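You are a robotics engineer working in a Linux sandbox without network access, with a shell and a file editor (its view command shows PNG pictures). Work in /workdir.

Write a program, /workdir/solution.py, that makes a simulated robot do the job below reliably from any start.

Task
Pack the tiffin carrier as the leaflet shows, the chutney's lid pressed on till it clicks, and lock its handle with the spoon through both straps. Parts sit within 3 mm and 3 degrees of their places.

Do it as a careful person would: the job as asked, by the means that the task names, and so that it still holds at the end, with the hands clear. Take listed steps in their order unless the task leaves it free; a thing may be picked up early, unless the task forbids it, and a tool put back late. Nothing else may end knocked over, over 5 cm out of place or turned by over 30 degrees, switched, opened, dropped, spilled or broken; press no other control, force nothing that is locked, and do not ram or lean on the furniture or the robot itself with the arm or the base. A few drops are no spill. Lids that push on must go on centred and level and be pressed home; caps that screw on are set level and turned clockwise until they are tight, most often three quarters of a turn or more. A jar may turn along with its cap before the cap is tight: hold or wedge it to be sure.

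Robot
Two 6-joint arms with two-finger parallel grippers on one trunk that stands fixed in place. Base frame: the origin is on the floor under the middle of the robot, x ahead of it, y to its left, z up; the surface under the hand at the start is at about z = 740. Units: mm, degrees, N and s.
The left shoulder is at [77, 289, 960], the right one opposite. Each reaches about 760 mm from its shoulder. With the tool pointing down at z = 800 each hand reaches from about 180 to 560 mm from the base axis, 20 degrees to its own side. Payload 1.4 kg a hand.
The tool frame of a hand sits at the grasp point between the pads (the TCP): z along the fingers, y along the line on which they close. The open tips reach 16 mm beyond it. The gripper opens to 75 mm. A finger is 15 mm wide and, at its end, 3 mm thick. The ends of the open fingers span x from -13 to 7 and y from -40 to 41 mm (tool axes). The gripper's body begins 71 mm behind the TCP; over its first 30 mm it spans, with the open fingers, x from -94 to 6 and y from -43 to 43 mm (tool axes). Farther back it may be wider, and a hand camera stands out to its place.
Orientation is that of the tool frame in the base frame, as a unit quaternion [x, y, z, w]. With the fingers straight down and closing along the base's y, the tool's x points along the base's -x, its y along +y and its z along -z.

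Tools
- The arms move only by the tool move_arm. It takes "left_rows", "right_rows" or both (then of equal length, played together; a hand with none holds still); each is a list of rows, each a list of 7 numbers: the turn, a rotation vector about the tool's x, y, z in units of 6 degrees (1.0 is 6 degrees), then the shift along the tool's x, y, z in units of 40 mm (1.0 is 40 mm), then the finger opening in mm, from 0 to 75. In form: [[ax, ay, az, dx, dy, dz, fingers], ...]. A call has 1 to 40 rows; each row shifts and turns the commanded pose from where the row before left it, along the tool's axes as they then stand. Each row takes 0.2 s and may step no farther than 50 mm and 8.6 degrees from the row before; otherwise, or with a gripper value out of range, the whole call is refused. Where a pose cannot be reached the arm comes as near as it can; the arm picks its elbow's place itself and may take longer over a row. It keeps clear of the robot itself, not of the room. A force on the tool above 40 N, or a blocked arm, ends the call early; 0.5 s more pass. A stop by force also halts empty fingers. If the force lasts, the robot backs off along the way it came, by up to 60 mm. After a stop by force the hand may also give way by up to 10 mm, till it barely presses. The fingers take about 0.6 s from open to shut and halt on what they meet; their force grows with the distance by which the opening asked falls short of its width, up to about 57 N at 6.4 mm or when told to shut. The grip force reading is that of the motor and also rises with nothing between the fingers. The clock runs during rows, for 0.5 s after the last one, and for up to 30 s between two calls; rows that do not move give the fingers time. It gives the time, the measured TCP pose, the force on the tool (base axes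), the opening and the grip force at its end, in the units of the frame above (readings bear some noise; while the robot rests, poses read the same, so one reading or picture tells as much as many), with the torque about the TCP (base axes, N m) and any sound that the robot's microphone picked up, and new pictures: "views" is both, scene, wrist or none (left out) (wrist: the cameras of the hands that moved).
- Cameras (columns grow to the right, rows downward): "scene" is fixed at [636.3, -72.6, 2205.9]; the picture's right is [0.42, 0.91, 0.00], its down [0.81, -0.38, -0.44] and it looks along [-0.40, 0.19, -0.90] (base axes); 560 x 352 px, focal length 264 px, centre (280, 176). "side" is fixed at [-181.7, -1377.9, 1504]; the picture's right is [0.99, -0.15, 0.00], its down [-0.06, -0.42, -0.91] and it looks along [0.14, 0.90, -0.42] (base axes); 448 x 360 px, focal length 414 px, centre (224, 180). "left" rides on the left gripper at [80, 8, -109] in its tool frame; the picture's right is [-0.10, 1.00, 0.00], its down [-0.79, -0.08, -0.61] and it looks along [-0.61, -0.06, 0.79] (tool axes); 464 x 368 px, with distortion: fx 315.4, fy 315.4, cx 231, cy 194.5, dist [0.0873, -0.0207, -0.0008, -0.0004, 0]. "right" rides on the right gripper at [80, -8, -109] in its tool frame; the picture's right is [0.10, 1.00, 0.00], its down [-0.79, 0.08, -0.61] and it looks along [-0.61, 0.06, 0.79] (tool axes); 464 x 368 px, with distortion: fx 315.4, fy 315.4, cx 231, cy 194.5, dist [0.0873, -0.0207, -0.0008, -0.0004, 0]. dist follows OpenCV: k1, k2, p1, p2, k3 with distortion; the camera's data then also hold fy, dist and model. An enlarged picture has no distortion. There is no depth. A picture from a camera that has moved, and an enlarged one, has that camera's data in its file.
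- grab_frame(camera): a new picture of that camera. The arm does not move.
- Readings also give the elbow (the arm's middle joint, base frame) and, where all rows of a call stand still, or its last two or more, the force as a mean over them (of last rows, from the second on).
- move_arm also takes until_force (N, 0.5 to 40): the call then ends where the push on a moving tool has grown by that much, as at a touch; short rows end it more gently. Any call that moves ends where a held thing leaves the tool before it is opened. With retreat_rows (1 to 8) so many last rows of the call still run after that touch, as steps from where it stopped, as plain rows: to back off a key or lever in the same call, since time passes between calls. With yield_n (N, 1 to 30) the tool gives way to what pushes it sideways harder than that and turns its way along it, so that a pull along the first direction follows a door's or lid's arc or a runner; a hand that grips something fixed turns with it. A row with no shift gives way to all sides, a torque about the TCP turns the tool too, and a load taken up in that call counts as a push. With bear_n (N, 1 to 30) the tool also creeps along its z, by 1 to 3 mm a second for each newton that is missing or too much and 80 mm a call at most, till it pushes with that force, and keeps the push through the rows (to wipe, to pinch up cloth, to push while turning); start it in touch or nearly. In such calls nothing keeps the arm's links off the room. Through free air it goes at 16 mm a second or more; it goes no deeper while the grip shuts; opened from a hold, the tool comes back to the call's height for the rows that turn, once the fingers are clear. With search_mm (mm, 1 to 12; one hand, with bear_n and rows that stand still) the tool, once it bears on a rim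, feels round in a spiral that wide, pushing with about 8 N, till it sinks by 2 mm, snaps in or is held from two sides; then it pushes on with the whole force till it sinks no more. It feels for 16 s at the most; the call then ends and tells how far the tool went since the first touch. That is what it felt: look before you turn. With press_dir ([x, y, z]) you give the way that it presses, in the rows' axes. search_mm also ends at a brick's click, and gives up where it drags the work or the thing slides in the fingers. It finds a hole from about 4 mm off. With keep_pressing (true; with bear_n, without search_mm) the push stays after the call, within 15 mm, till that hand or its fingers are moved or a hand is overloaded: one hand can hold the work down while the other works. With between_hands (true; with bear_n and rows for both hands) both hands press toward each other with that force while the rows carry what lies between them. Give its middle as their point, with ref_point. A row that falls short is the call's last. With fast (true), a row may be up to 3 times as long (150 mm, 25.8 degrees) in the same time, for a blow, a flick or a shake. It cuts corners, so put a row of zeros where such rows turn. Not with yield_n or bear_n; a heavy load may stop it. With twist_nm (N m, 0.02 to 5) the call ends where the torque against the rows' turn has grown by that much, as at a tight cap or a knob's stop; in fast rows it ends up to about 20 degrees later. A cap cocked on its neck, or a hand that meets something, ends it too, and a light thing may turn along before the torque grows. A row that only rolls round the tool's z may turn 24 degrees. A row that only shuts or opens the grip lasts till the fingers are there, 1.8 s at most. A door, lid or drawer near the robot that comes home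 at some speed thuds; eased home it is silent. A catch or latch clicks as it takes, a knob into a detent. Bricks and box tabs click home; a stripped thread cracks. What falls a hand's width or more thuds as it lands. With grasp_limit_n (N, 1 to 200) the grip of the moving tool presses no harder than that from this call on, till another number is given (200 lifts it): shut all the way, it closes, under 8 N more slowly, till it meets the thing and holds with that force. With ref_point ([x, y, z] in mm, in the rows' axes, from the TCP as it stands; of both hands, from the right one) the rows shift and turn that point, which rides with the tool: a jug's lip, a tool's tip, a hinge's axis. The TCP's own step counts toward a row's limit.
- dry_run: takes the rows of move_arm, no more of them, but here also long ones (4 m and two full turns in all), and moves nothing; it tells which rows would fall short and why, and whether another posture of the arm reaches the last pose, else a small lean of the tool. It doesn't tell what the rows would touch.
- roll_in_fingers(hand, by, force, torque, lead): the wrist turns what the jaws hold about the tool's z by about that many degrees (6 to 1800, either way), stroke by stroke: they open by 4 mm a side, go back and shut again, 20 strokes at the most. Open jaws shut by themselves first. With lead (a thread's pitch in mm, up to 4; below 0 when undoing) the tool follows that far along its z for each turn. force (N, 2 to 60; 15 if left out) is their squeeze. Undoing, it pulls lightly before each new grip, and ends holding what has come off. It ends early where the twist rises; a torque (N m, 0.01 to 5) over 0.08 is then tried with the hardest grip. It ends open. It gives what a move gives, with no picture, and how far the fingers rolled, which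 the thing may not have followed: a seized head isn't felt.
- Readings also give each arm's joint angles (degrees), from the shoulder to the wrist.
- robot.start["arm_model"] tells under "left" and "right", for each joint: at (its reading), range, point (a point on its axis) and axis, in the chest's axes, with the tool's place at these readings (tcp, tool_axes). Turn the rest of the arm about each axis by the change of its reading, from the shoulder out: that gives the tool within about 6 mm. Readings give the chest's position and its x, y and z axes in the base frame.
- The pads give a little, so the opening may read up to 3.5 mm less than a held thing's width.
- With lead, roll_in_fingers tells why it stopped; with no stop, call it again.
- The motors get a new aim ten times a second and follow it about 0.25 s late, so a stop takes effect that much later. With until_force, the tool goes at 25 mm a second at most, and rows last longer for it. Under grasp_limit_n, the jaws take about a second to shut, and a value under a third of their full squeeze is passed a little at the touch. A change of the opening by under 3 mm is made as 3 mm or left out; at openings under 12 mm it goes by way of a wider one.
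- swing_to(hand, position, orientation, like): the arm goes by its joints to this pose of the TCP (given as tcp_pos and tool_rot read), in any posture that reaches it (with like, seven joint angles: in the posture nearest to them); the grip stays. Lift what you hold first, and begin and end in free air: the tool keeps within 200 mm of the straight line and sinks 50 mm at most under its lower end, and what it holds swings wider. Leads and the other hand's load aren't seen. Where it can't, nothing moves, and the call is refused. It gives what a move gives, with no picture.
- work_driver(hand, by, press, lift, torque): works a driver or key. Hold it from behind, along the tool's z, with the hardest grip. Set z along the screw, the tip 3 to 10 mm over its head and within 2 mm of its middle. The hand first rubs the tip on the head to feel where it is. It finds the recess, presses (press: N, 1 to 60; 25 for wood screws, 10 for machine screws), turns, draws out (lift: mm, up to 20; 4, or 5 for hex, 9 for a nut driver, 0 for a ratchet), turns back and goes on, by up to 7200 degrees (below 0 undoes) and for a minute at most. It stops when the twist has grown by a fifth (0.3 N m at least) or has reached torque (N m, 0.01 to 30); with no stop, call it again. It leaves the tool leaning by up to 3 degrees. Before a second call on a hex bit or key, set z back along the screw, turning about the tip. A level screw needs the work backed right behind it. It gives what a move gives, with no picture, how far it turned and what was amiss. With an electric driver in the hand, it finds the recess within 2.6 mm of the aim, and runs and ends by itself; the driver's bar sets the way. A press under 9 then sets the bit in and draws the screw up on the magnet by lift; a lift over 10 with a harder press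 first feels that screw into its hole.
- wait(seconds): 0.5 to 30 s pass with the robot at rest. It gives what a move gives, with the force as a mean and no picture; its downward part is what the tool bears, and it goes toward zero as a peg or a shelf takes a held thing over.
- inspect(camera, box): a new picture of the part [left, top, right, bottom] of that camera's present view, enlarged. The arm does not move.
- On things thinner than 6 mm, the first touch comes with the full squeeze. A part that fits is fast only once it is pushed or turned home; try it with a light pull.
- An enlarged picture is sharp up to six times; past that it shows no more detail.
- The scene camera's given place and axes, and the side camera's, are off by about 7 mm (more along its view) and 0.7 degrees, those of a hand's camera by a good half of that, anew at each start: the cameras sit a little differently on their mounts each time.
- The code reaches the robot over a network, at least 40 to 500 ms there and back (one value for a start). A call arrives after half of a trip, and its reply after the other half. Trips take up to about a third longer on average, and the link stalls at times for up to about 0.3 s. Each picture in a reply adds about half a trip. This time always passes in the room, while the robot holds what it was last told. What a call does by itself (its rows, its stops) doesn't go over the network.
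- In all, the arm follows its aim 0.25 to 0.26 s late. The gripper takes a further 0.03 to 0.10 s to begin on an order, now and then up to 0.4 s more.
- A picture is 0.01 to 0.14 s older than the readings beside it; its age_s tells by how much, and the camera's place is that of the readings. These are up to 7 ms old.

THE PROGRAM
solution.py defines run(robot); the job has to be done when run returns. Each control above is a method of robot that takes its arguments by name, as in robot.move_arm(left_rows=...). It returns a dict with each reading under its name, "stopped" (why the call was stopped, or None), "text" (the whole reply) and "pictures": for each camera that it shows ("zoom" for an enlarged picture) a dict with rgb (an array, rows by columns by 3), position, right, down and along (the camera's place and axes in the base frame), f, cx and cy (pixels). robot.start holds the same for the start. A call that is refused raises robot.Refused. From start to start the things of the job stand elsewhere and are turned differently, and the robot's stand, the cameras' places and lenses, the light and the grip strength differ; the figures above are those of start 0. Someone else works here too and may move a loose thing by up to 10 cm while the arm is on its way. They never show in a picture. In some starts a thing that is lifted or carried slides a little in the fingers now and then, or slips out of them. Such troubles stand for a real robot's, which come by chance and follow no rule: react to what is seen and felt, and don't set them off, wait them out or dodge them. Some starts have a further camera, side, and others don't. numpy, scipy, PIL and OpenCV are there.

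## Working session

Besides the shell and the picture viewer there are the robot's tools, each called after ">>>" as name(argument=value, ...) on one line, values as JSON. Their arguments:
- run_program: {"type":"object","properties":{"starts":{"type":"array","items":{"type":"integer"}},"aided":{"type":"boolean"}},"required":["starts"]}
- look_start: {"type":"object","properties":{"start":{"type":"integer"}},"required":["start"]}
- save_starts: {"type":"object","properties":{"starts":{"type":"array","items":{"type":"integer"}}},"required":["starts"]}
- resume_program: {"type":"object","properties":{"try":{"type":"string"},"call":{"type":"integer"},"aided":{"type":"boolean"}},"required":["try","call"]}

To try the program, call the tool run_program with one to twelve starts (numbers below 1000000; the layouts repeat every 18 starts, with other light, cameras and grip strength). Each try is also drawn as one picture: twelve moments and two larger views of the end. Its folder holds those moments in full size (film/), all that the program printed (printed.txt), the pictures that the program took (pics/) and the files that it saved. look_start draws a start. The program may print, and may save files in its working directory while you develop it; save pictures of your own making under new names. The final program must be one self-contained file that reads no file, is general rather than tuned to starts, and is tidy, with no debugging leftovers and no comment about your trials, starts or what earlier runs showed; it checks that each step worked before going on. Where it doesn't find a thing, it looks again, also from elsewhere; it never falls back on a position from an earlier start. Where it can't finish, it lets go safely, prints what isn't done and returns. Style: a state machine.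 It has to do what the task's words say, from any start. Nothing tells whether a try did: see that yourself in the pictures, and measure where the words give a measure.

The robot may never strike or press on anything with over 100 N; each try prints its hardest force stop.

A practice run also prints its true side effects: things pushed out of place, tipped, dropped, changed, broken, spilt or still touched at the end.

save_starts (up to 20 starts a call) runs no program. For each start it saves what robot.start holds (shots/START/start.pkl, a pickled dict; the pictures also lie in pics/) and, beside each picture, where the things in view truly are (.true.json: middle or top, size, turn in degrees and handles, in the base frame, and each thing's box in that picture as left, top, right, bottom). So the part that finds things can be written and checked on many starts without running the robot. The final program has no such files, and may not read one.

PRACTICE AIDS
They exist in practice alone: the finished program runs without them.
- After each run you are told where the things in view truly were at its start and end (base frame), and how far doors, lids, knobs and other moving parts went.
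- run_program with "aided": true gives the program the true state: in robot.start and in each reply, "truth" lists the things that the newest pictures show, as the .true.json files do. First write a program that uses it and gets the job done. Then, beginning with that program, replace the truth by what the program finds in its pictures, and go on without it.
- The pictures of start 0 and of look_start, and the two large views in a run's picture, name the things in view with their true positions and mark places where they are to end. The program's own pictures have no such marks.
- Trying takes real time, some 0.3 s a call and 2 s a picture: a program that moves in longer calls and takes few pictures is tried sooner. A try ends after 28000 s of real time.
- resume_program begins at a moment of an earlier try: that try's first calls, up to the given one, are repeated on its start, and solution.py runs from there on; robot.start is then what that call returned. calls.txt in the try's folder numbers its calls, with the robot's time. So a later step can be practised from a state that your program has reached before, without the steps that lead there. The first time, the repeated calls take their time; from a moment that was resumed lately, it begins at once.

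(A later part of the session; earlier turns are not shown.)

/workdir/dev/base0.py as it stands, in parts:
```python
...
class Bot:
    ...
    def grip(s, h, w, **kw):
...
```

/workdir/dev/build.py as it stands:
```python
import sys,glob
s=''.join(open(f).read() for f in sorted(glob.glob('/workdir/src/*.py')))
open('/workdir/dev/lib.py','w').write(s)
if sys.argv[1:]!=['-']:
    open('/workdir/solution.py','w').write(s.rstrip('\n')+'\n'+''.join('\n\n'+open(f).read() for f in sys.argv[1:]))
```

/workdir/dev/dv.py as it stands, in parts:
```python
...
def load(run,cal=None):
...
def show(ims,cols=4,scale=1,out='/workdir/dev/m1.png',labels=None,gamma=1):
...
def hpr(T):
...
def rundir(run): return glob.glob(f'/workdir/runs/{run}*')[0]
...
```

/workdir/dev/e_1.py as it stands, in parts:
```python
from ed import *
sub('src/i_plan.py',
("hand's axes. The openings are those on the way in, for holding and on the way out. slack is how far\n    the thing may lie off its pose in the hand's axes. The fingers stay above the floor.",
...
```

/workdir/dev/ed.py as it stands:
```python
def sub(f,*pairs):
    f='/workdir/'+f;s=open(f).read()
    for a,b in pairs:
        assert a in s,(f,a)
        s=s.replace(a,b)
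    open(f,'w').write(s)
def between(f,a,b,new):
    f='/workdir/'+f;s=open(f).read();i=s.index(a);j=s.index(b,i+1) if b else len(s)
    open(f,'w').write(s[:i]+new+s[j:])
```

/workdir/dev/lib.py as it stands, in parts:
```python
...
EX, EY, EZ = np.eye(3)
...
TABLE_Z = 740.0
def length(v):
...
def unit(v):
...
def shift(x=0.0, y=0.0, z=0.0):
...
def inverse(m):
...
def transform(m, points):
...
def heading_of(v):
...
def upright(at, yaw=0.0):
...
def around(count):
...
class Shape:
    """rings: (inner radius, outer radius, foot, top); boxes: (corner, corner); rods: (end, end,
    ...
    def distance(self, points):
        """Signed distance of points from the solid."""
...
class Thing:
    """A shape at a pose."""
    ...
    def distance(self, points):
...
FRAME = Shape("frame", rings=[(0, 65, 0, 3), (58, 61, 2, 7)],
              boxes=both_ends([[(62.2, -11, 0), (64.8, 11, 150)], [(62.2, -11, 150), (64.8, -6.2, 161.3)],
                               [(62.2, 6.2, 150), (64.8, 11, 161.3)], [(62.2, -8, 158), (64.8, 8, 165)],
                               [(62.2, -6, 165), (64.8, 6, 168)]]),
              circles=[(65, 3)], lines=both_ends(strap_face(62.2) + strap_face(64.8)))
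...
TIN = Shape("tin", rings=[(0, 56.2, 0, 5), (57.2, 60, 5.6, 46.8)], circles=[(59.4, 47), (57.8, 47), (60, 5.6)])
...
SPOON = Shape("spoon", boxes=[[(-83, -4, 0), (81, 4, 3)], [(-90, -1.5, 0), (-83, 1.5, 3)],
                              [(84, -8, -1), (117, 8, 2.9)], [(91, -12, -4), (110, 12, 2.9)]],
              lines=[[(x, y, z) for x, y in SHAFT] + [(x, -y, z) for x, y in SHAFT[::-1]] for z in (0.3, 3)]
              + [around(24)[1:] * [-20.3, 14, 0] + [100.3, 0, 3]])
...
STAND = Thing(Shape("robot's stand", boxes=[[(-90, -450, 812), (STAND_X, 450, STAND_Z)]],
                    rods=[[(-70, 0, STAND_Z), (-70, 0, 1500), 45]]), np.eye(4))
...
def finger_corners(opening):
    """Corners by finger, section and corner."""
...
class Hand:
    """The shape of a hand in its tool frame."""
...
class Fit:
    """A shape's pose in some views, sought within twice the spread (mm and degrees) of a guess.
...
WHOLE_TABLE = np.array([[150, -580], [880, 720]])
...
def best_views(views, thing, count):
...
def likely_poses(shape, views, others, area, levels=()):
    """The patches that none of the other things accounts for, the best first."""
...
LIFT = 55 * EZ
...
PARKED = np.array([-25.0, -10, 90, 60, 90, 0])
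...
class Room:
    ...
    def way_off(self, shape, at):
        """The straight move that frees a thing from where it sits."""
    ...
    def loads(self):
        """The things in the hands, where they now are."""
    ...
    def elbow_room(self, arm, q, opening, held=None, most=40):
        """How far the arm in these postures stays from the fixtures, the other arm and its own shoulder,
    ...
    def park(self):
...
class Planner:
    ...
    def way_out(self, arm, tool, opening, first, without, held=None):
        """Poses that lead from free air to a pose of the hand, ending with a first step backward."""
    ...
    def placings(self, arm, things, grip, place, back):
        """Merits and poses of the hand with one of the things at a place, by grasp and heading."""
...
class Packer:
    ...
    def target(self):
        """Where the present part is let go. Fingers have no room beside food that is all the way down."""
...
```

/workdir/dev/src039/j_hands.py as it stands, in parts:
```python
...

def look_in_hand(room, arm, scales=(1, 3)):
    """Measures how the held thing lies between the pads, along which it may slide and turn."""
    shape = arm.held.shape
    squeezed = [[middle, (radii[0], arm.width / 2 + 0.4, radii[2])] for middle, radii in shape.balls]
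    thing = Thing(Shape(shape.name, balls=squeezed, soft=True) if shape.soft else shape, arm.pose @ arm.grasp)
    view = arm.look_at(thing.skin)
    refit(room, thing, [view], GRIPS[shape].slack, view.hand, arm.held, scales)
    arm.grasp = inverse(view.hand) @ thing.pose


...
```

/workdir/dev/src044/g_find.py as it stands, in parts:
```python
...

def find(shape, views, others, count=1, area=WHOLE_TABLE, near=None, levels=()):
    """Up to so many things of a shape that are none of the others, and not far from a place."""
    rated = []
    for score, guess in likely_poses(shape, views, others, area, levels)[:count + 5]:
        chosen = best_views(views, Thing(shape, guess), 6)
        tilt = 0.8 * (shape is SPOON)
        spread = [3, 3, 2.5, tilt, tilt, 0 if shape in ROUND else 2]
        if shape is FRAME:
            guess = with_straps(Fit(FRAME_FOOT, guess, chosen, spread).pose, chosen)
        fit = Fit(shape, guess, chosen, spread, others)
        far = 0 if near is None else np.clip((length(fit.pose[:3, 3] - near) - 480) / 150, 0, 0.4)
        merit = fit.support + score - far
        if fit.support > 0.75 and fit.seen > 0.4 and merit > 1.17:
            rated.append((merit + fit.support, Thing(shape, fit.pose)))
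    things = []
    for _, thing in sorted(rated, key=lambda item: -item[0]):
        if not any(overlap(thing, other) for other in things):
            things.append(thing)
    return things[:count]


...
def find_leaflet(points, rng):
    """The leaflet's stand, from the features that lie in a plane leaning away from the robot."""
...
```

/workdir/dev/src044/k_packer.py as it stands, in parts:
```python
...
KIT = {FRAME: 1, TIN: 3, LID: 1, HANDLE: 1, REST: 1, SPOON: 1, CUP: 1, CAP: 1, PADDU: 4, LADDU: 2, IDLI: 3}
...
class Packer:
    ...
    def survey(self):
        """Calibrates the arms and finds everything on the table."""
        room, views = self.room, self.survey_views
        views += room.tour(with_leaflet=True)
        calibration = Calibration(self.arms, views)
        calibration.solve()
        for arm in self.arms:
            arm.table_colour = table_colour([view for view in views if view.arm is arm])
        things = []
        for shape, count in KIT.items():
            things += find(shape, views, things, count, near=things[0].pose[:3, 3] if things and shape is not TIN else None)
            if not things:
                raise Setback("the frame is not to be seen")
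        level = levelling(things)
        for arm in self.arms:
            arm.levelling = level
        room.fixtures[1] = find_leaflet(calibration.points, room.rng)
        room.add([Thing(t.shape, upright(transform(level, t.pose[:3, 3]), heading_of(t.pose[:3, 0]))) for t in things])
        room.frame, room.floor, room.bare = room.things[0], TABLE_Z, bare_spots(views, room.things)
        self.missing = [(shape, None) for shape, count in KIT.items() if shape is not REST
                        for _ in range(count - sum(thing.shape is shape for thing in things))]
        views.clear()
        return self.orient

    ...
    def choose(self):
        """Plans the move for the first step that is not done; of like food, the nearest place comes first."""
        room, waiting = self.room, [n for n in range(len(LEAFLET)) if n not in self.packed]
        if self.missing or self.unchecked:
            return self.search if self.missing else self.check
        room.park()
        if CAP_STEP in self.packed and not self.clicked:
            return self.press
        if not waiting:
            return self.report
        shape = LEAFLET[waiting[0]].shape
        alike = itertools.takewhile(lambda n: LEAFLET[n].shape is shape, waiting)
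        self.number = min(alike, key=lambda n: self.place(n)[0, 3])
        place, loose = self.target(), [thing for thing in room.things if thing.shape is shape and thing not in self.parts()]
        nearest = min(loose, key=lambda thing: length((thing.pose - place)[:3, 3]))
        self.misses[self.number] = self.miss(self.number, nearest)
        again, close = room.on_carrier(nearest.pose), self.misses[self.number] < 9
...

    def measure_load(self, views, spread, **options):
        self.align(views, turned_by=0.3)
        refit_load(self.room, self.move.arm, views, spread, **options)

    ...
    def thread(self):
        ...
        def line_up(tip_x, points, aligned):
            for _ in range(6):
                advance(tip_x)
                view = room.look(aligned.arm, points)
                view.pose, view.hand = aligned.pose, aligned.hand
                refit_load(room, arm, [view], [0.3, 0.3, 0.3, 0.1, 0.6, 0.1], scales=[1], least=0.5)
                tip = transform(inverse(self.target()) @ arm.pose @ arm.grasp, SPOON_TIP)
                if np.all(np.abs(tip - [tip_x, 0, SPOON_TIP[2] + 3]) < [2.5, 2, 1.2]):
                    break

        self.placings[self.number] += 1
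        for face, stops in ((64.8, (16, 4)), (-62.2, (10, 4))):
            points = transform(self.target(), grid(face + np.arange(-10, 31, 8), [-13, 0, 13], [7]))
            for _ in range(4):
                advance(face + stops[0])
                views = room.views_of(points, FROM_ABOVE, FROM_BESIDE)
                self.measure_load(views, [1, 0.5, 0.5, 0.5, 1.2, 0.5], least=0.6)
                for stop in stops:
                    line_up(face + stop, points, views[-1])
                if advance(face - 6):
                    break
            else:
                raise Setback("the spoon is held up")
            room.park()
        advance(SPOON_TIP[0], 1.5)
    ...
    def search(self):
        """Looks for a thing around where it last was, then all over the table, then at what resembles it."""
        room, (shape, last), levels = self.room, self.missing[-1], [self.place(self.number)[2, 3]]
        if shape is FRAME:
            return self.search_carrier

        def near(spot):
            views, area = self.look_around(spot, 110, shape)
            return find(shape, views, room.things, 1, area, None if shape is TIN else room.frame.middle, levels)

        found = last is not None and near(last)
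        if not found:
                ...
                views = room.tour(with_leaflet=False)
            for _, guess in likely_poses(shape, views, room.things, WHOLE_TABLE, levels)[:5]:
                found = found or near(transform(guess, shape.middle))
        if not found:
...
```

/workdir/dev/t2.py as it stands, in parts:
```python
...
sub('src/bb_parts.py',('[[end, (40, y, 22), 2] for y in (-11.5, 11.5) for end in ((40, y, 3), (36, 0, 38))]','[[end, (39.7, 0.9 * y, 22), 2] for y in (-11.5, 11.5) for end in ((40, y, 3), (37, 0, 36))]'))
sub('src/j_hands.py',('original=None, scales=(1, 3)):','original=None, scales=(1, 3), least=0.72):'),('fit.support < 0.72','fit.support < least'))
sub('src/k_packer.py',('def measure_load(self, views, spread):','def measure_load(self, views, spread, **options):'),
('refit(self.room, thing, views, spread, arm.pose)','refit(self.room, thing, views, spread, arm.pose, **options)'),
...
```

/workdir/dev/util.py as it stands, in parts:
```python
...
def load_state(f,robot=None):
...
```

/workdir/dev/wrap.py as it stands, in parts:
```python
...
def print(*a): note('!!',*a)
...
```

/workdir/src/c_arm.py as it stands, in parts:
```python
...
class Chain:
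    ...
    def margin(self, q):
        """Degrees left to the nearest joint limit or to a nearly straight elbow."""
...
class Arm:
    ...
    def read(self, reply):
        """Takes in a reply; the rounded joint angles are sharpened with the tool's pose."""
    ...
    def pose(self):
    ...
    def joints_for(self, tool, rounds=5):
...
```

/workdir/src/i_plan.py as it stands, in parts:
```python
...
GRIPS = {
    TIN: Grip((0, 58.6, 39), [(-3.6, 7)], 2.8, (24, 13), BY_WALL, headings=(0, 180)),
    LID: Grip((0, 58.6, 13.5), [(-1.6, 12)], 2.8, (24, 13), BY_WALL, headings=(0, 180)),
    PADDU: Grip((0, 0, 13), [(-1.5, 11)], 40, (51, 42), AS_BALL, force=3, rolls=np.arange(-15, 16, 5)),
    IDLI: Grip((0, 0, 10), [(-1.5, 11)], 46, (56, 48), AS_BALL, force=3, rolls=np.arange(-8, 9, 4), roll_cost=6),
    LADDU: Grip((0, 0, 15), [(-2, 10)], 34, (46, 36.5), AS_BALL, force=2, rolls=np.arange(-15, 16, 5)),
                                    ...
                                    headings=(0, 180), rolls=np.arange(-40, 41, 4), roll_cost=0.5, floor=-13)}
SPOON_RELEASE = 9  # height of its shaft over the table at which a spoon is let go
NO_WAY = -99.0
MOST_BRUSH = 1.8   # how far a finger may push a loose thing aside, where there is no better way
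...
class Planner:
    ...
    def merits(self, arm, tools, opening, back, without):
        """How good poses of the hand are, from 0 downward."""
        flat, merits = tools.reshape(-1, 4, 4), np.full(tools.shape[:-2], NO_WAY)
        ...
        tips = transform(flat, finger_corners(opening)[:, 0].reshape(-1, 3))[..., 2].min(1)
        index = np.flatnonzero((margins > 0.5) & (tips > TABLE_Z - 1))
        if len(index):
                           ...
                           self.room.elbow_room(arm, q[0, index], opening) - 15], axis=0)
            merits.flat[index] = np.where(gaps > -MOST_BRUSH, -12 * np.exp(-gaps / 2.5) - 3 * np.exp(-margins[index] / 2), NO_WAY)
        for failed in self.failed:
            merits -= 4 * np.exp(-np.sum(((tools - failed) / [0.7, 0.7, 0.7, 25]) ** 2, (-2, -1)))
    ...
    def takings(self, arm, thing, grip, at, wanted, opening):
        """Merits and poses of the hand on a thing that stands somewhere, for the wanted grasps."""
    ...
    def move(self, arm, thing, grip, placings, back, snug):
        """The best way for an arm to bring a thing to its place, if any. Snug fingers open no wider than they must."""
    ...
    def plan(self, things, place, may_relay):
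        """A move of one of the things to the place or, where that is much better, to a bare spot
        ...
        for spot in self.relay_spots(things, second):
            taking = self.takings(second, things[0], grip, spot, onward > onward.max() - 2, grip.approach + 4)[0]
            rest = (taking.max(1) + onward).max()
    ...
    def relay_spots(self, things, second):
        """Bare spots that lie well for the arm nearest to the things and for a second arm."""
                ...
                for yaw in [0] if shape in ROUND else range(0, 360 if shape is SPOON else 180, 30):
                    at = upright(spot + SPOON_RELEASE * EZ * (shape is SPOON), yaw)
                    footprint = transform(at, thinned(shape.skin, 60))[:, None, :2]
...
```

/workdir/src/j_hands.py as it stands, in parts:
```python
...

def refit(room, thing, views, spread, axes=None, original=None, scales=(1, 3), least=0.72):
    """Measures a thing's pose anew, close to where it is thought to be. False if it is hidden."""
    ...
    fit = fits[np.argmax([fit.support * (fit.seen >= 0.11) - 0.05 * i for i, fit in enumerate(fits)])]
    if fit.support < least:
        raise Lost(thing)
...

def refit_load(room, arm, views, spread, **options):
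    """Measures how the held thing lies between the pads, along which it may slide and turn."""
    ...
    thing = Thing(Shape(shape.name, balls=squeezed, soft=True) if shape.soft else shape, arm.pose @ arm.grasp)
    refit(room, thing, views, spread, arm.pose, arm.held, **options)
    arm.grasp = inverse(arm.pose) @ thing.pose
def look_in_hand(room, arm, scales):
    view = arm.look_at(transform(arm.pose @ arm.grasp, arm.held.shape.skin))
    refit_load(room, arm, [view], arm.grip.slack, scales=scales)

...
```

```bash
cd /workdir/dev; export OMP_NUM_THREADS=1 OPENBLAS_NUM_THREADS=1; cat > e_3.py <<'E'
from ed import *
sub('src/i_plan.py',
("""            merits.flat[index] = np.where(gaps > -MOST_BRUSH, -12 * np.exp(-gaps / 2.5) - 3 * np.exp(-margins[index] / 2), NO_WAY)
""","""            crowding = np.maximum(0, 230 - length((flat[index, :3, 3] + back - arm.twin.chain.points[0])[:, :2]))
            costs = 12 * np.exp(-gaps / 2.5) + 3 * np.exp(-margins[index] / 2) + crowding / 8
            merits.flat[index] = np.where(gaps > -MOST_BRUSH, -costs, NO_WAY)
"""),('"""How good poses of the hand are, from 0 downward."""','"""How good poses of the hand are, from 0 downward: clear, within reach, and not shutting the other arm in."""'))
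E
python3 e_3.py; python3 build.py -; cat > t37.py <<'E'
from dv import *
for r in sys.argv[1:]:
    fs=sorted(glob.glob(rundir(r)+'/state*choose*'))
    for f in fs:
        p,_=load_state(f)
        if 15 in p.packed: break
    for a in p.arms: a.q=PARKED.copy()
    p.number=16;sp=[t for t in p.room.things if t.shape is SPOON];t0=time.time()
    m,d=p.planner.plan(sp,p.target(),True)
    print(r,sp[0].pose[:3,3],d,m and (m.arm.side,hpr(m.to_thing[-1]),hpr(m.to_place[-1]),m.to_place[-1][:3,3],m.merit),time.time()-t0)
    if m and not d:
        sp[0].pose=m.to_place[-1]@inverse(m.grasp);sp[0].pose[2,3]=743.3;m,d=p.planner.plan(sp,p.target(),True)
        print('   ',sp[0].pose[:3,3],heading_of(sp[0].pose[:3,0]),d,m and (m.arm.side,hpr(m.to_thing[-1]),hpr(m.to_place[-1]),m.to_thing[-1][:3,3],m.merit))
E
python3 t37.py 044_start32 044_start25 044_start34 044_start31 044_start27; cat > t39.py <<'E'
from dv import *
p,_=load_state(glob.glob(rundir('044_start32')+'/state1289*put*')[0]);a=p.move.arm;a.grip=GRIPS[SPOON]
print(a.q,a.twin.q,a.pose[:3,3],hpr(a.pose))
n=0
for g in p.planner.relay_spots(p.room.loads(),a):
    t=g@inverse(a.grasp);n+=1
    if n<14: print(g[:3,3],round(heading_of(g[:3,0])),hpr(t),t[:3,3],a.chain.margin(a.joints_for(t)),transform(t,finger_corners(38)[:,0].reshape(-1,3))[:,2].min(),p.planner.merits(a,t[None],38,LIFT,None))
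print(n)
E
python3 t39.py
```

```text
044_start32 [ 586.21 -126.21  755.83] False ('right', [-96, 0, 4], [60, 0, 4], array([263.72,  42.1 , 762.47]), np.float64(-0.6639812438059207)) 1.3494069576263428
    [250.   20.  743.3] 59.99999999999999 False ('left', [-120, 10, 0], [-90, 10, 0], array([266.03,  47.76, 756.27]), np.float64(-0.1975144751945119))
044_start25 [516.03 -30.02 755.9 ] True ('right', [85, 30, 0], [11, 30, 0], array([378.48, 137.6 , 897.93]), np.float64(-0.45279608219122897)) 0.09643387794494629
044_start34 [ 598.36 -238.28  755.32] False ('right', [-94, 0, 8], [120, 0, 8], array([318.45,   3.35, 762.38]), np.float64(-1.2625601479273243)) 3.2422592639923096
    [330.  -20.  743.3] 119.99999999999999 True ('right', [120, 0, 0], [-86, 0, 0], array([280.75,  65.3 , 756.3 ]), np.float64(-1.306737869648825))
044_start31 [566.95 -87.91 755.81] False ('right', [106, 0, -12], [90, 0, -12], array([247.51,  90.  , 762.24]), np.float64(-1.5698765233112681)) 2.499070167541504
    [250.  120.  743.3] -90.00000000000001 True ('right', [90, 5, 0], [68, 5, 0], array([250.  ,  16.55, 756.08]), np.float64(-1.4995798008450054))
044_start27 [ 557.43 -190.5   755.01] True ('right', [90, 10, 0], [88, 10, 0], array([ 494.35, -109.85,  900.32]), np.float64(-0.22174107046362365)) 0.11141514778137207
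[ 78.9   49.37  47.08  80.58  79.51 -69.81] [ 0.28 32.32 84.12 61.81 36.03 45.28] [165.46 145.18 913.7 ] [151, 10, 4]
[270.   0. 749.] 60 [60, 10, 4] [318.18  82.52 759.08] 22.35800119281896 740.6226832767114 [-99.]
[270.  60. 749.] 30 [30, 10, 4] [352.99 107.38 759.08] 14.992955036338685 740.6226832767114 [-99.]
[270.  60. 749.] 60 [60, 10, 4] [318.18 142.52 759.08] 9.05764885001777 740.6226832767114 [-99.]
[270.  60. 749.] 90 [90, 10, 4] [270.47 155.56 759.08] 9.728113310550107 740.6226832767114 [-99.]
[270.  60. 749.] -120 [-120, 10, 4] [221.82 -22.52 759.08] -54.6187090812177 740.6226832767114 [-99.]
[270.  60. 749.] -90 [-90, 10, 4] [269.53 -35.56 759.08] -29.147684348981926 740.6226832767114 [-99.]
[270.  60. 749.] -60 [-60, 10, 4] [317.38 -22.99 759.08] 8.02068284356686 740.6226832767114 [-99.]
[310. 100. 749.] 30 [30, 10, 4] [392.99 147.38 759.08] -99.0 740.6226832767114 [-99.]
[310. 100. 749.] 60 [60, 10, 4] [358.18 182.52 759.08] -99.0 740.6226832767114 [-99.]
[310. 100. 749.] 90 [90, 10, 4] [310.47 195.56 759.08] -99.0 740.6226832767114 [-99.]
[310. 100. 749.] 180 [180, 10, 4] [214.44 100.47 759.08] 12.964283698314446 740.6226832767114 [-99.]
[310. 100. 749.] -150 [-150, 10, 4] [227.01  52.62 759.08] -20.400264236964176 740.6226832767114 [-99.]
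[310. 100. 749.] -120 [-120, 10, 4] [261.82  17.48 759.08] -57.505593935898446 740.6226832767114 [-99.]
58
```

```bash
cd /workdir/dev; export OMP_NUM_THREADS=1 OPENBLAS_NUM_THREADS=1; cat > e_4.py <<'E'
from ed import *
sub('src/i_plan.py',
("SPOON_RELEASE = 9  # height of its shaft over the table at which a spoon is let go\n","SPOON_RESTS = 3.5  # height of the shaft of a spoon that lies on the table\nSPOON_FALLS = 5.5  # how much higher it is let go\n"),
("spot + SPOON_RELEASE * EZ * (shape is SPOON)","spot + (SPOON_RESTS + SPOON_FALLS) * (shape is SPOON) * EZ"),
("""            taking = self.takings(second, things[0], grip, spot, onward""","""            resting = shift(z=-SPOON_FALLS * (shape is SPOON)) @ spot
            taking = self.takings(second, things[0], grip, resting, onward"""))
sub('src/k_packer.py',("""                return self.search
            self.goal = self.target()
""","""                return self.search
            with suppress(Setback):
                self.room.park()
            self.goal = self.target()
"""))
E
python3 e_4.py; python3 build.py -; python3 t37.py 044_start32 044_start34; cat > t40.py <<'E'
from dv import *
arms,V=load('044_start34');p,_=load_state(glob.glob(rundir('044_start34')+'/state1444*search*')[0])
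for v in V: v.arm=p.arms[v.side=='right'];v.screening=[STAND]+[Thing(Hand(w),h) for w,h in getattr(v,'scr',[])]
BOWL=Shape('bowl',boxes=SPOON.boxes,lines=[around(24)[1:] * [-20.3, 14, 0] + [100.3, 0, 3]])
for ns in([283,284,285],[288,289,290],[317,318,319],[320,321,322],[323,324,325],[326,327,328],[329,330,331],list(range(291,317))):
    vs=[V[n] for n in ns];print(ns[:3])
    for sc,g in likely_poses(SPOON,vs,p.room.things,WHOLE_TABLE)[:5]:
        ch=best_views(vs,Thing(SPOON,g),6);f=Fit(SPOON,g,ch,[3,3,2.5,.8,.8,2],p.room.things)
        if f.support>.7:
            b=Fit(BOWL,f.pose,ch,np.zeros(6),p.room.things)
            s=[Fit(SPOON,f.pose,[v],[1,1,1,0,0,.3],p.room.things) for v in ch];bs=[Fit(BOWL,x.pose,[v],np.zeros(6),p.room.things) for x,v in zip(s,ch)]
            print('  sc %.2f'%sc,f.pose[:3,3].round(),round(heading_of(f.pose[:3,0])),'sup %.2f seen %.2f bowl %.2f %.2f'%(f.support,f.seen,b.support,b.seen),np.array([x.support for x in s]),np.array([x.support for x in bs]))
show([V[n] for n in(283,288,317,318,326,329)],3,gamma=.7)
E
python3 t40.py
```

```text
044_start32 [ 586.21 -126.21  755.83] False ('right', [-96, 0, 4], [60, 0, 4], array([283.72, 102.1 , 762.47]), np.float64(-0.6950169275004545)) 1.1836910247802734
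    [270.   80.  743.3] 59.99999999999999 False ('left', [60, -5, -4], [90, -5, -4], array([282.79, 103.85, 756.9 ]), np.float64(-0.3286255230447537))
044_start34 [ 598.36 -238.28  755.32] False ('right', [-94, 0, 8], [120, 0, 8], array([318.45,   3.35, 762.38]), np.float64(-1.2625601479273243)) 2.8653619289398193
    [330.  -20.  743.3] 119.99999999999999 True ('right', [120, 0, 0], [-86, 0, 0], array([280.75,  65.3 , 756.3 ]), np.float64(-1.306737869648825))
[283, 284, 285]
  sc 0.41 [ 521. -147.  742.] -70 sup 0.83 seen 2.50 bowl 0.92 3.00 [0.89 0.87 0.86] [0.87 1.   0.97]
  sc 0.34 [ 518. -151.  750.] -70 sup 0.83 seen 2.50 bowl 0.71 3.00 [0.87 0.82 0.78] [0.77 0.7  0.77]
[288, 289, 290]
  sc 0.27 [ 519. -148.  745.] -69 sup 0.90 seen 2.15 bowl 0.91 2.88 [0.95 0.94 0.83] [0.87 0.9  0.97]
  sc 0.19 [ 519. -148.  746.] -69 sup 0.89 seen 2.15 bowl 0.90 2.88 [0.95 0.93 0.84] [0.87 0.9  0.97]
[317, 318, 319]
  sc 0.34 [ 519. -148.  746.] -69 sup 0.80 seen 2.51 bowl 0.73 3.00 [0.99 0.71 0.84] [0.97 0.62 0.85]
  sc 0.27 [ 516. -143.  749.] -69 sup 0.76 seen 2.51 bowl 0.64 3.00 [0.91 0.7  0.69] [0.97 0.58 0.53]
[320, 321, 322]
  sc 0.37 [721. 199. 740.] -90 sup 0.79 seen 2.51 bowl 0.51 3.00 [0.68 0.84 0.77] [0.7  0.58 0.48]
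  sc 0.35 [721. 167. 740.] 89 sup 0.78 seen 2.51 bowl 0.51 3.00 [0.67 0.85 0.76] [0.67 0.65 0.43]
  sc 0.34 [720. 104. 740.] -90 sup 0.85 seen 1.85 bowl 0.44 1.05 [0.83 0.88 0.9 ] [0.51 0.46 0.  ]
  sc 0.33 [721. 127. 739.] 89 sup 0.72 seen 2.39 bowl 0.36 3.00 [0.78 0.61 0.72] [0.4  0.52 0.35]
[323, 324, 325]
  sc 0.29 [720. -10. 737.] -90 sup 0.76 seen 1.86 bowl 0.57 3.00 [0.7  0.83 0.66] [0.5  0.6  0.65]
  sc 0.29 [717. -39. 744.] 89 sup 0.87 seen 1.61 bowl 0.64 0.60 [0.84 0.96 0.73] [0.69 0.   0.  ]
  sc 0.28 [713. -50. 754.] 89 sup 0.82 seen 1.67 bowl 0.63 0.63 [0.84 0.83 0.87] [0.6 0.  0. ]
[326, 327, 328]
  sc 0.32 [ 520. -147.  744.] -70 sup 0.81 seen 2.19 bowl 0.81 3.00 [1.   0.75 0.79] [1.   0.72 0.77]
  sc 0.25 [ 749. -173.  737.] 97 sup 0.76 seen 0.41 bowl 0.81 0.87 [0.77 0.   0.  ] [0.79 0.   0.  ]
  sc 0.24 [721. -14. 742.] -89 sup 0.91 seen 0.50 bowl 0.83 1.00 [0.9 0.  0. ] [0.83 0.   0.  ]
  sc 0.23 [767. -18. 741.] -106 sup 0.71 seen 0.34 bowl 0.74 0.72 [0.69 0.   0.  ] [0.75 0.   0.  ]
[329, 330, 331]
  sc 0.40 [719. 164. 741.] 90 sup 0.81 seen 2.51 bowl 0.62 3.00 [0.75 0.81 0.8 ] [0.7  0.52 0.8 ]
  sc 0.39 [721. 201. 740.] -91 sup 0.74 seen 2.51 bowl 0.45 3.00 [0.76 0.73 0.73] [0.62 0.55 0.35]
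  sc 0.35 [719. 129. 741.] 90 sup 0.78 seen 2.50 bowl 0.52 3.00 [0.82 0.79 0.68] [0.65 0.47 0.57]
[291, 292, 293]
  sc 0.38 [ 519. -146.  745.] -70 sup 0.92 seen 4.29 bowl 0.83 5.75 [0.91 0.94 0.92 0.94 0.93 0.98] [0.73 0.87 0.78 0.87 0.9  0.95]
  sc 0.35 [720. 202. 742.] -90 sup 0.88 seen 4.21 bowl 0.84 6.00 [0.84 0.9  0.92 0.88 0.94 0.95] [0.63 0.85 0.88 0.85 0.95 0.93]
  sc 0.34 [ 517. -145.  748.] -70 sup 0.93 seen 4.29 bowl 0.86 5.77 [0.89 0.94 0.89 0.92 0.92 0.98] [0.72 0.85 0.78 0.85 0.88 0.95]
  sc 0.32 [720. 166. 741.] 89 sup 0.86 seen 4.06 bowl 0.82 4.17 [0.89 0.9  0.84 0.88 0.96 0.78] [0.77 0.92 0.85 0.82 0.   0.  ]
  sc 0.32 [823. 603. 756.] 90 sup 0.77 seen 1.27 bowl 0.77 1.00 [0.79 0.73 0.   0.   0.   0.  ] [0.78 0.   0.   0.   0.   0.  ]
```

View /workdir/dev/m1.png

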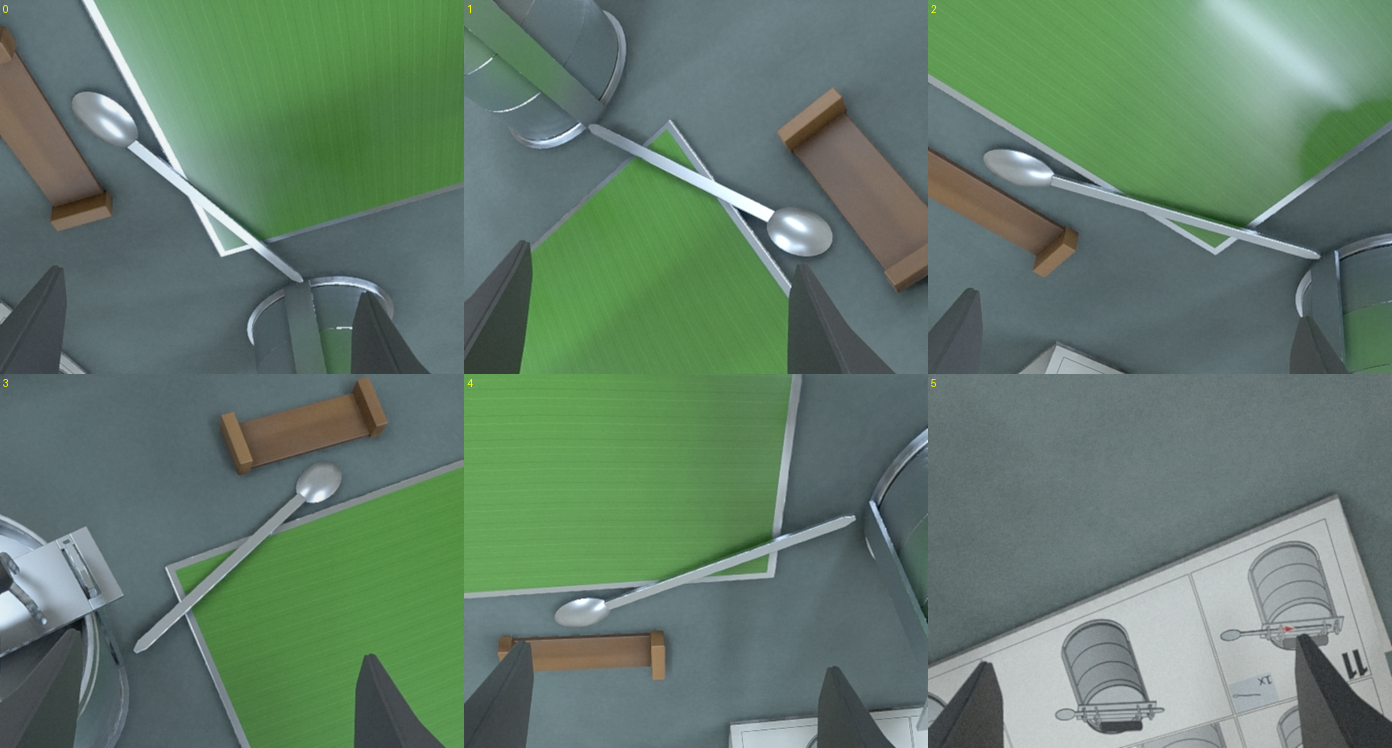

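```bash
cd /workdir/dev; export OMP_NUM_THREADS=1 OPENBLAS_NUM_THREADS=1; cat > t41.py <<'E'
from dv import *
p,_=load_state(glob.glob(rundir('044_start32')+'/state1256*choose*')[0])
for a in p.arms: a.q=PARKED.copy()
p.number=16;sp=[t for t in p.room.things if t.shape is SPOON];sp[0].pose=upright([270,80,743.5],60);a=p.arms[0];g=GRIPS[SPOON];P=p.planner
back=p.room.way_off(SPOON,p.target());pl=P.placings(a,sp,g,p.target(),back);tk,at=P.takings(a,sp[0],g,sp[0].pose,pl[0].max(1)>NO_WAY,48)
tot=tk.max(1)+pl[0].max(1)
for i in np.argsort(-tot)[:8]:
    t=pl[1][i,0];held=Thing(SPOON,inverse(g.grasps[i]))
    print(tot[i],tk[i],hpr(at[i,0]),hpr(t),bool(P.way_out(a,at[i,0],44,65*unit(EZ-2*at[i,0,:3,2]),sp[0])),bool(P.way_out(a,t,38,back,sp[0],held)))
    tools=pose(at=np.outer(np.arange(0,60,6),EZ))@shift(*back)@t;print('    ',p.room.elbow_room(a,a.joints_for(tools),38,held))
m=P.move(a,sp[0],g,pl,back,False);print(m and m.merit)
E
python3 t41.py
```

```text
-1.197537717311719 [-0.1] [-120, 10, 0] [-29, 10, 0] True True
     [13.75 17.54 20.58 20.65 21.25 22.36 23.97 26.03 28.51 31.36]
-9.21570987399632 [-8.1] [-120, 5, 0] [-29, 5, 0] True True
     [14.42 20.42 22.55 23.49 24.92 26.8  29.11 31.81 33.37 33.65]
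-99.09875711214069 [-99.] [-120, 10, 0] [-29, 10, 0] True False
     [11.69 16.47 19.56 20.5  20.92 21.87 23.31 25.22 27.56 30.29]
-99.11110273457794 [-99.] [-120, 15, 0] [-29, 15, 0] True False
     [ 7.2   8.94 11.26 14.1  17.39 19.81 20.37 21.44 23.02 25.05]
-99.11110334647037 [-99.] [-120, 5, 0] [-29, 5, 0] True True
     [12.38 18.38 22.19 22.96 24.23 25.97 28.15 30.72 33.25 33.39]
-99.14814013861816 [-99.] [-120, 20, 0] [-29, 20, 0] True False
     [ 3.48  3.92  5.08  6.9   9.34 12.3  15.71 19.5  20.4  21.57]
-99.14815337357693 [-99.] [-120, 0, 0] [-29, 0, 0] True True
     [13.13 19.13 25.13 27.43 29.39 31.75 32.9  32.89 33.3  34.12]
-99.209870334135 [-99.] [-120, 25, 0] [-29, 25, 0] True False
     [ 3.36  2.26  1.91  2.32  3.48  5.33  7.8  10.81 14.28 18.12]
-1.197537717311719
```

```bash
cd /workdir/dev; export OMP_NUM_THREADS=1 OPENBLAS_NUM_THREADS=1; cat > st.py <<'E'
import glob,re,collections
R=collections.defaultdict(list)
for d in sorted(glob.glob('/workdir/runs/0[34]*')):
    if int(d.split('/')[-1][:3])<39: continue
    L=open(d+'/trace.txt').read().split('\n');st='';last=None
    for l in L:
        m=re.match(r'\d+ -- (\w+)',l)
        if m: st=m[1]
        if '== MOVE' in l or '== NUDGE' in l: st='fetch'
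        m=re.match(r'(\d+) (F\d+) ([a-z \']+) (\[[\d, ]+\]).*sup ([\d.]+) seen ([\d.]+)',l)
        if m and not st.startswith('search'):
            k=(d[-11:],m[1],m[3],m[4],st);R[k].append((float(m[5]),float(m[6]),m[2]))
for k,v in R.items():
    if max(v)[0]<.78 and v[0][1]>.11: print(*k,max(v))
print(len(R))
E
python3 st.py
```

```text
/039_start1 1251 spoon [248] thread (0.7, 0.25, 'F362')
/039_start1 1255 spoon [249] thread (0.71, 0.26, 'F365')
/039_start5 370 paddu [115] fetch (0.64, 1.0, 'F64')
/039_start5 384 paddu [119] fetch (0.64, 1.0, 'F67')
/039_start5 398 paddu [123] fetch (0.67, 1.0, 'F71')
/039_start5 412 paddu [127] fetch (0.66, 1.0, 'F76')
/039_start5 426 paddu [131] fetch (0.59, 1.0, 'F79')
/039_start5 441 paddu [135] fetch (0.61, 1.0, 'F83')
/039_start5 456 paddu [139] fetch (0.67, 1.0, 'F88')
/039_start6 407 paddu [98] fetch (0.73, 1.0, 'F81')
/040_start2 307 paddu [22, 23] lower (0.68, 1.25, 'F26')
/040_start2 319 paddu [26, 27] lower (0.72, 1.39, 'F32')
041_start21 514 tin [135] fetch (0.46, 0.67, 'F95')
043_start21 1379 spoon [45, 46] thread (0.73, 0.48, 'F101')
044_start25 250 paddu [74] fetch (0.33, 1.0, 'F30')
044_start26 760 paddu [201] fetch (0.7, 0.67, 'F152')
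044_start26 766 paddu [203] bring (0.74, 0.66, 'F157')
044_start28 396 paddu [114] fetch (0.34, 1.0, 'F65')
044_start28 721 idli [204] fetch (0.72, 1.0, 'F146')
044_start28 917 idli [257, 258] lower (0.72, 0.72, 'F204')
044_start28 978 idli [269] fetch (0.71, 0.22, 'F226')
044_start30 329 paddu [100] fetch (0.74, 0.66, 'F47')
044_start30 335 paddu [102] bring (0.77, 0.69, 'F51')
044_start30 864 tin [237] check (0.37, 0.69, 'F170')
044_start31 458 idli [103] fetch (0.14, 1.0, 'F80')
044_start31 797 tin [161] lower (0.7, 0.42, 'F157')
044_start32 374 paddu [109] fetch (0.73, 1.0, 'F58')
044_start34 225 paddu [66] fetch (0.72, 1.0, 'F21')
044_start34 392 paddu [109] fetch (0.66, 1.0, 'F58')
044_start34 1414 spoon [281, 282] bring (0.59, 1.32, 'F299')
3718
```

```bash
cd /workdir/dev; export OMP_NUM_THREADS=1 OPENBLAS_NUM_THREADS=1; cat > e_5.py <<'E'
from ed import *
sub('src/i_plan.py',("(tips > TABLE_Z - 1)","(tips > TABLE_Z - 2.5)"),
("""            costs = 12 * np.exp(-gaps / 2.5) + 3 * np.exp(-margins[index] / 2) + crowding / 8
""","""            scraping = np.maximum(0, TABLE_Z - tips[index])
            costs = 12 * np.exp(-gaps / 2.5) + 3 * np.exp(-margins[index] / 2) + crowding / 8 + 0.8 * scraping
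"""))
sub('src/j_hands.py',(", scales=(1, 3), least=0.72):",", scales=(1, 3)):"),("fit.support < least","fit.support < 0.55"),
("def refit_load(room, arm, views, spread, **options):","def refit_load(room, arm, views, spread, scales=(1, 3)):"),("arm.pose, arm.held, **options)","arm.pose, arm.held, scales)"),
("arm.grip.slack, scales=scales)","arm.grip.slack, scales)"))
sub('src/k_packer.py',(", scales=[1], least=0.5)",", scales=[1])"),(", least=0.6)",")"),("def measure_load(self, views, spread, **options):","def measure_load(self, views, spread):"),("views, spread, **options)","views, spread)"),
("""        things = []
        for shape, count in KIT.items():
            things += find(shape, views, things, count, near=things[0].pose[:3, 3] if things and shape is not TIN else None)
""","""        things, leaflet = [], find_leaflet(calibration.points, room.rng)
        for shape, count in KIT.items():
            near = things[0].pose[:3, 3] if things and shape is not TIN else None
            things += find(shape, views, [leaflet, *things], count, near=near)
"""),("room.fixtures[1] = find_leaflet(calibration.points, room.rng)","room.fixtures[1] = leaflet"),
("""            return find(shape, views, room.things, 1, area, None if shape is TIN else room.frame.middle, levels)
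""","""            return find(shape, views, known, 1, area, None if shape is TIN else room.frame.middle, levels, least=1.05)
"""),("""        if shape is FRAME:
            return self.search_carrier

""","""        if shape is FRAME:
            return self.search_carrier
        known = [room.fixtures[1], *room.things]

"""),("likely_poses(shape, views, room.things, WHOLE_TABLE","likely_poses(shape, views, known, WHOLE_TABLE"))
sub('src/g_find.py',("near=None, levels=()):","near=None, levels=(), least=1.17):"),("merit > 1.17","merit > least"))
E
python3 e_5.py; python3 build.py -; python3 t37.py 044_start32 044_start31; cat > t42.py <<'E'
from dv import *
for d in sorted(glob.glob('/workdir/runs/0[34]*')):
    fs=sorted(glob.glob(d+'/state*orient*'))
    if not fs or int(d.split('/')[-1][:3])<39: continue
    p,_=load_state(fs[0]);L=p.room.fixtures[1]
    print(d[-11:],min((round(float(L.distance(t.pose[:3,3]))),t.shape.name) for t in p.room.things),L.shape.boxes[0].round().ravel(),[round(float(L.distance(np.array(x,float)))) for x in([720,104,740],[719,164,755])])
E
python3 t42.py
```

```text
044_start32 [ 586.21 -126.21  755.83] False ('right', [-96, 0, 4], [60, 0, 4], array([283.72, 102.1 , 762.47]), np.float64(-0.6950169275004545)) 5.400799751281738
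    [270.   80.  743.3] 59.99999999999999 True ('left', [-120, 10, 0], [-29, 10, 0], array([322.19, 170.4 , 755.79]), np.float64(-2.0497926312360004))
044_start31 [566.95 -87.91 755.81] False ('right', [106, 0, -12], [90, 0, -12], array([247.51,  90.  , 762.24]), np.float64(-1.5698765233112681)) 2.049102306365967
    [250.  120.  743.3] -90.00000000000001 True ('right', [90, 5, 0], [68, 5, 0], array([250.  ,  16.55, 756.08]), np.float64(-1.8230727250565013))
/039_start1 (55, 'spoon rest') [-213. -238.  -63.  250.  164.    3.] [-26, -6]
/039_start2 (71, 'spoon rest') [-207. -234.  -63.  268.  178.    3.] [-9, 12]
/039_start5 (48, 'paddu') [-193. -244.  -62.  261.  161.    3.] [9, 1]
/039_start6 (51, 'handle') [-218. -253.  -63.  256.  150.    3.] [39, 38]
041_start21 (37, 'handle') [-204. -250.  -62.  265.  156.    3.] [-17, -10]
041_start22 (69, 'chutney cup') [-227. -240.  -63.  243.  165.    3.] [5, 20]
041_start29 (46, 'handle') [-211. -233.  -63.  263.  175.    3.] [27, 45]
044_start25 (60, 'handle') [-236. -255.  -62.  236.  153.    3.] [19, 10]
044_start26 (47, 'handle') [-224. -247.  -63.  247.  160.    3.] [-31, -22]
044_start27 (32, 'spoon rest') [-218. -251.  -63.  249.  156.    3.] [9, -6]
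044_start28 (54, 'laddu') [-224. -246.  -63.  248.  166.    3.] [-29, -18]
044_start30 (30, 'handle') [-211. -239.  -63.  250.  169.    3.] [-16, -7]
044_start31 (57, 'idli') [-208. -238.  -63.  259.  161.    3.] [-13, -15]
044_start32 (38, 'handle') [-197. -236.  -63.  255.  164.    3.] [-2, -12]
044_start34 (51, 'laddu') [-224. -242.  -63.  247.  162.    3.] [-8, 0]
```

```bash
cd /workdir; dev/b.sh '{"setbacks":8}'; cat dev/b.sh; df -h /workdir | tail -1; du -sh runs
```

```text
#!/bin/bash
cd /workdir; [ -n "$1" ] && echo "$1" > dev/cfg.json; python3 dev/build.py dev/util.py dev/e9.py dev/wrap.py && python3 -m py_compile solution.py
/dev/vda        252G  8.1G   74G  10% /
6.6G	runs
```

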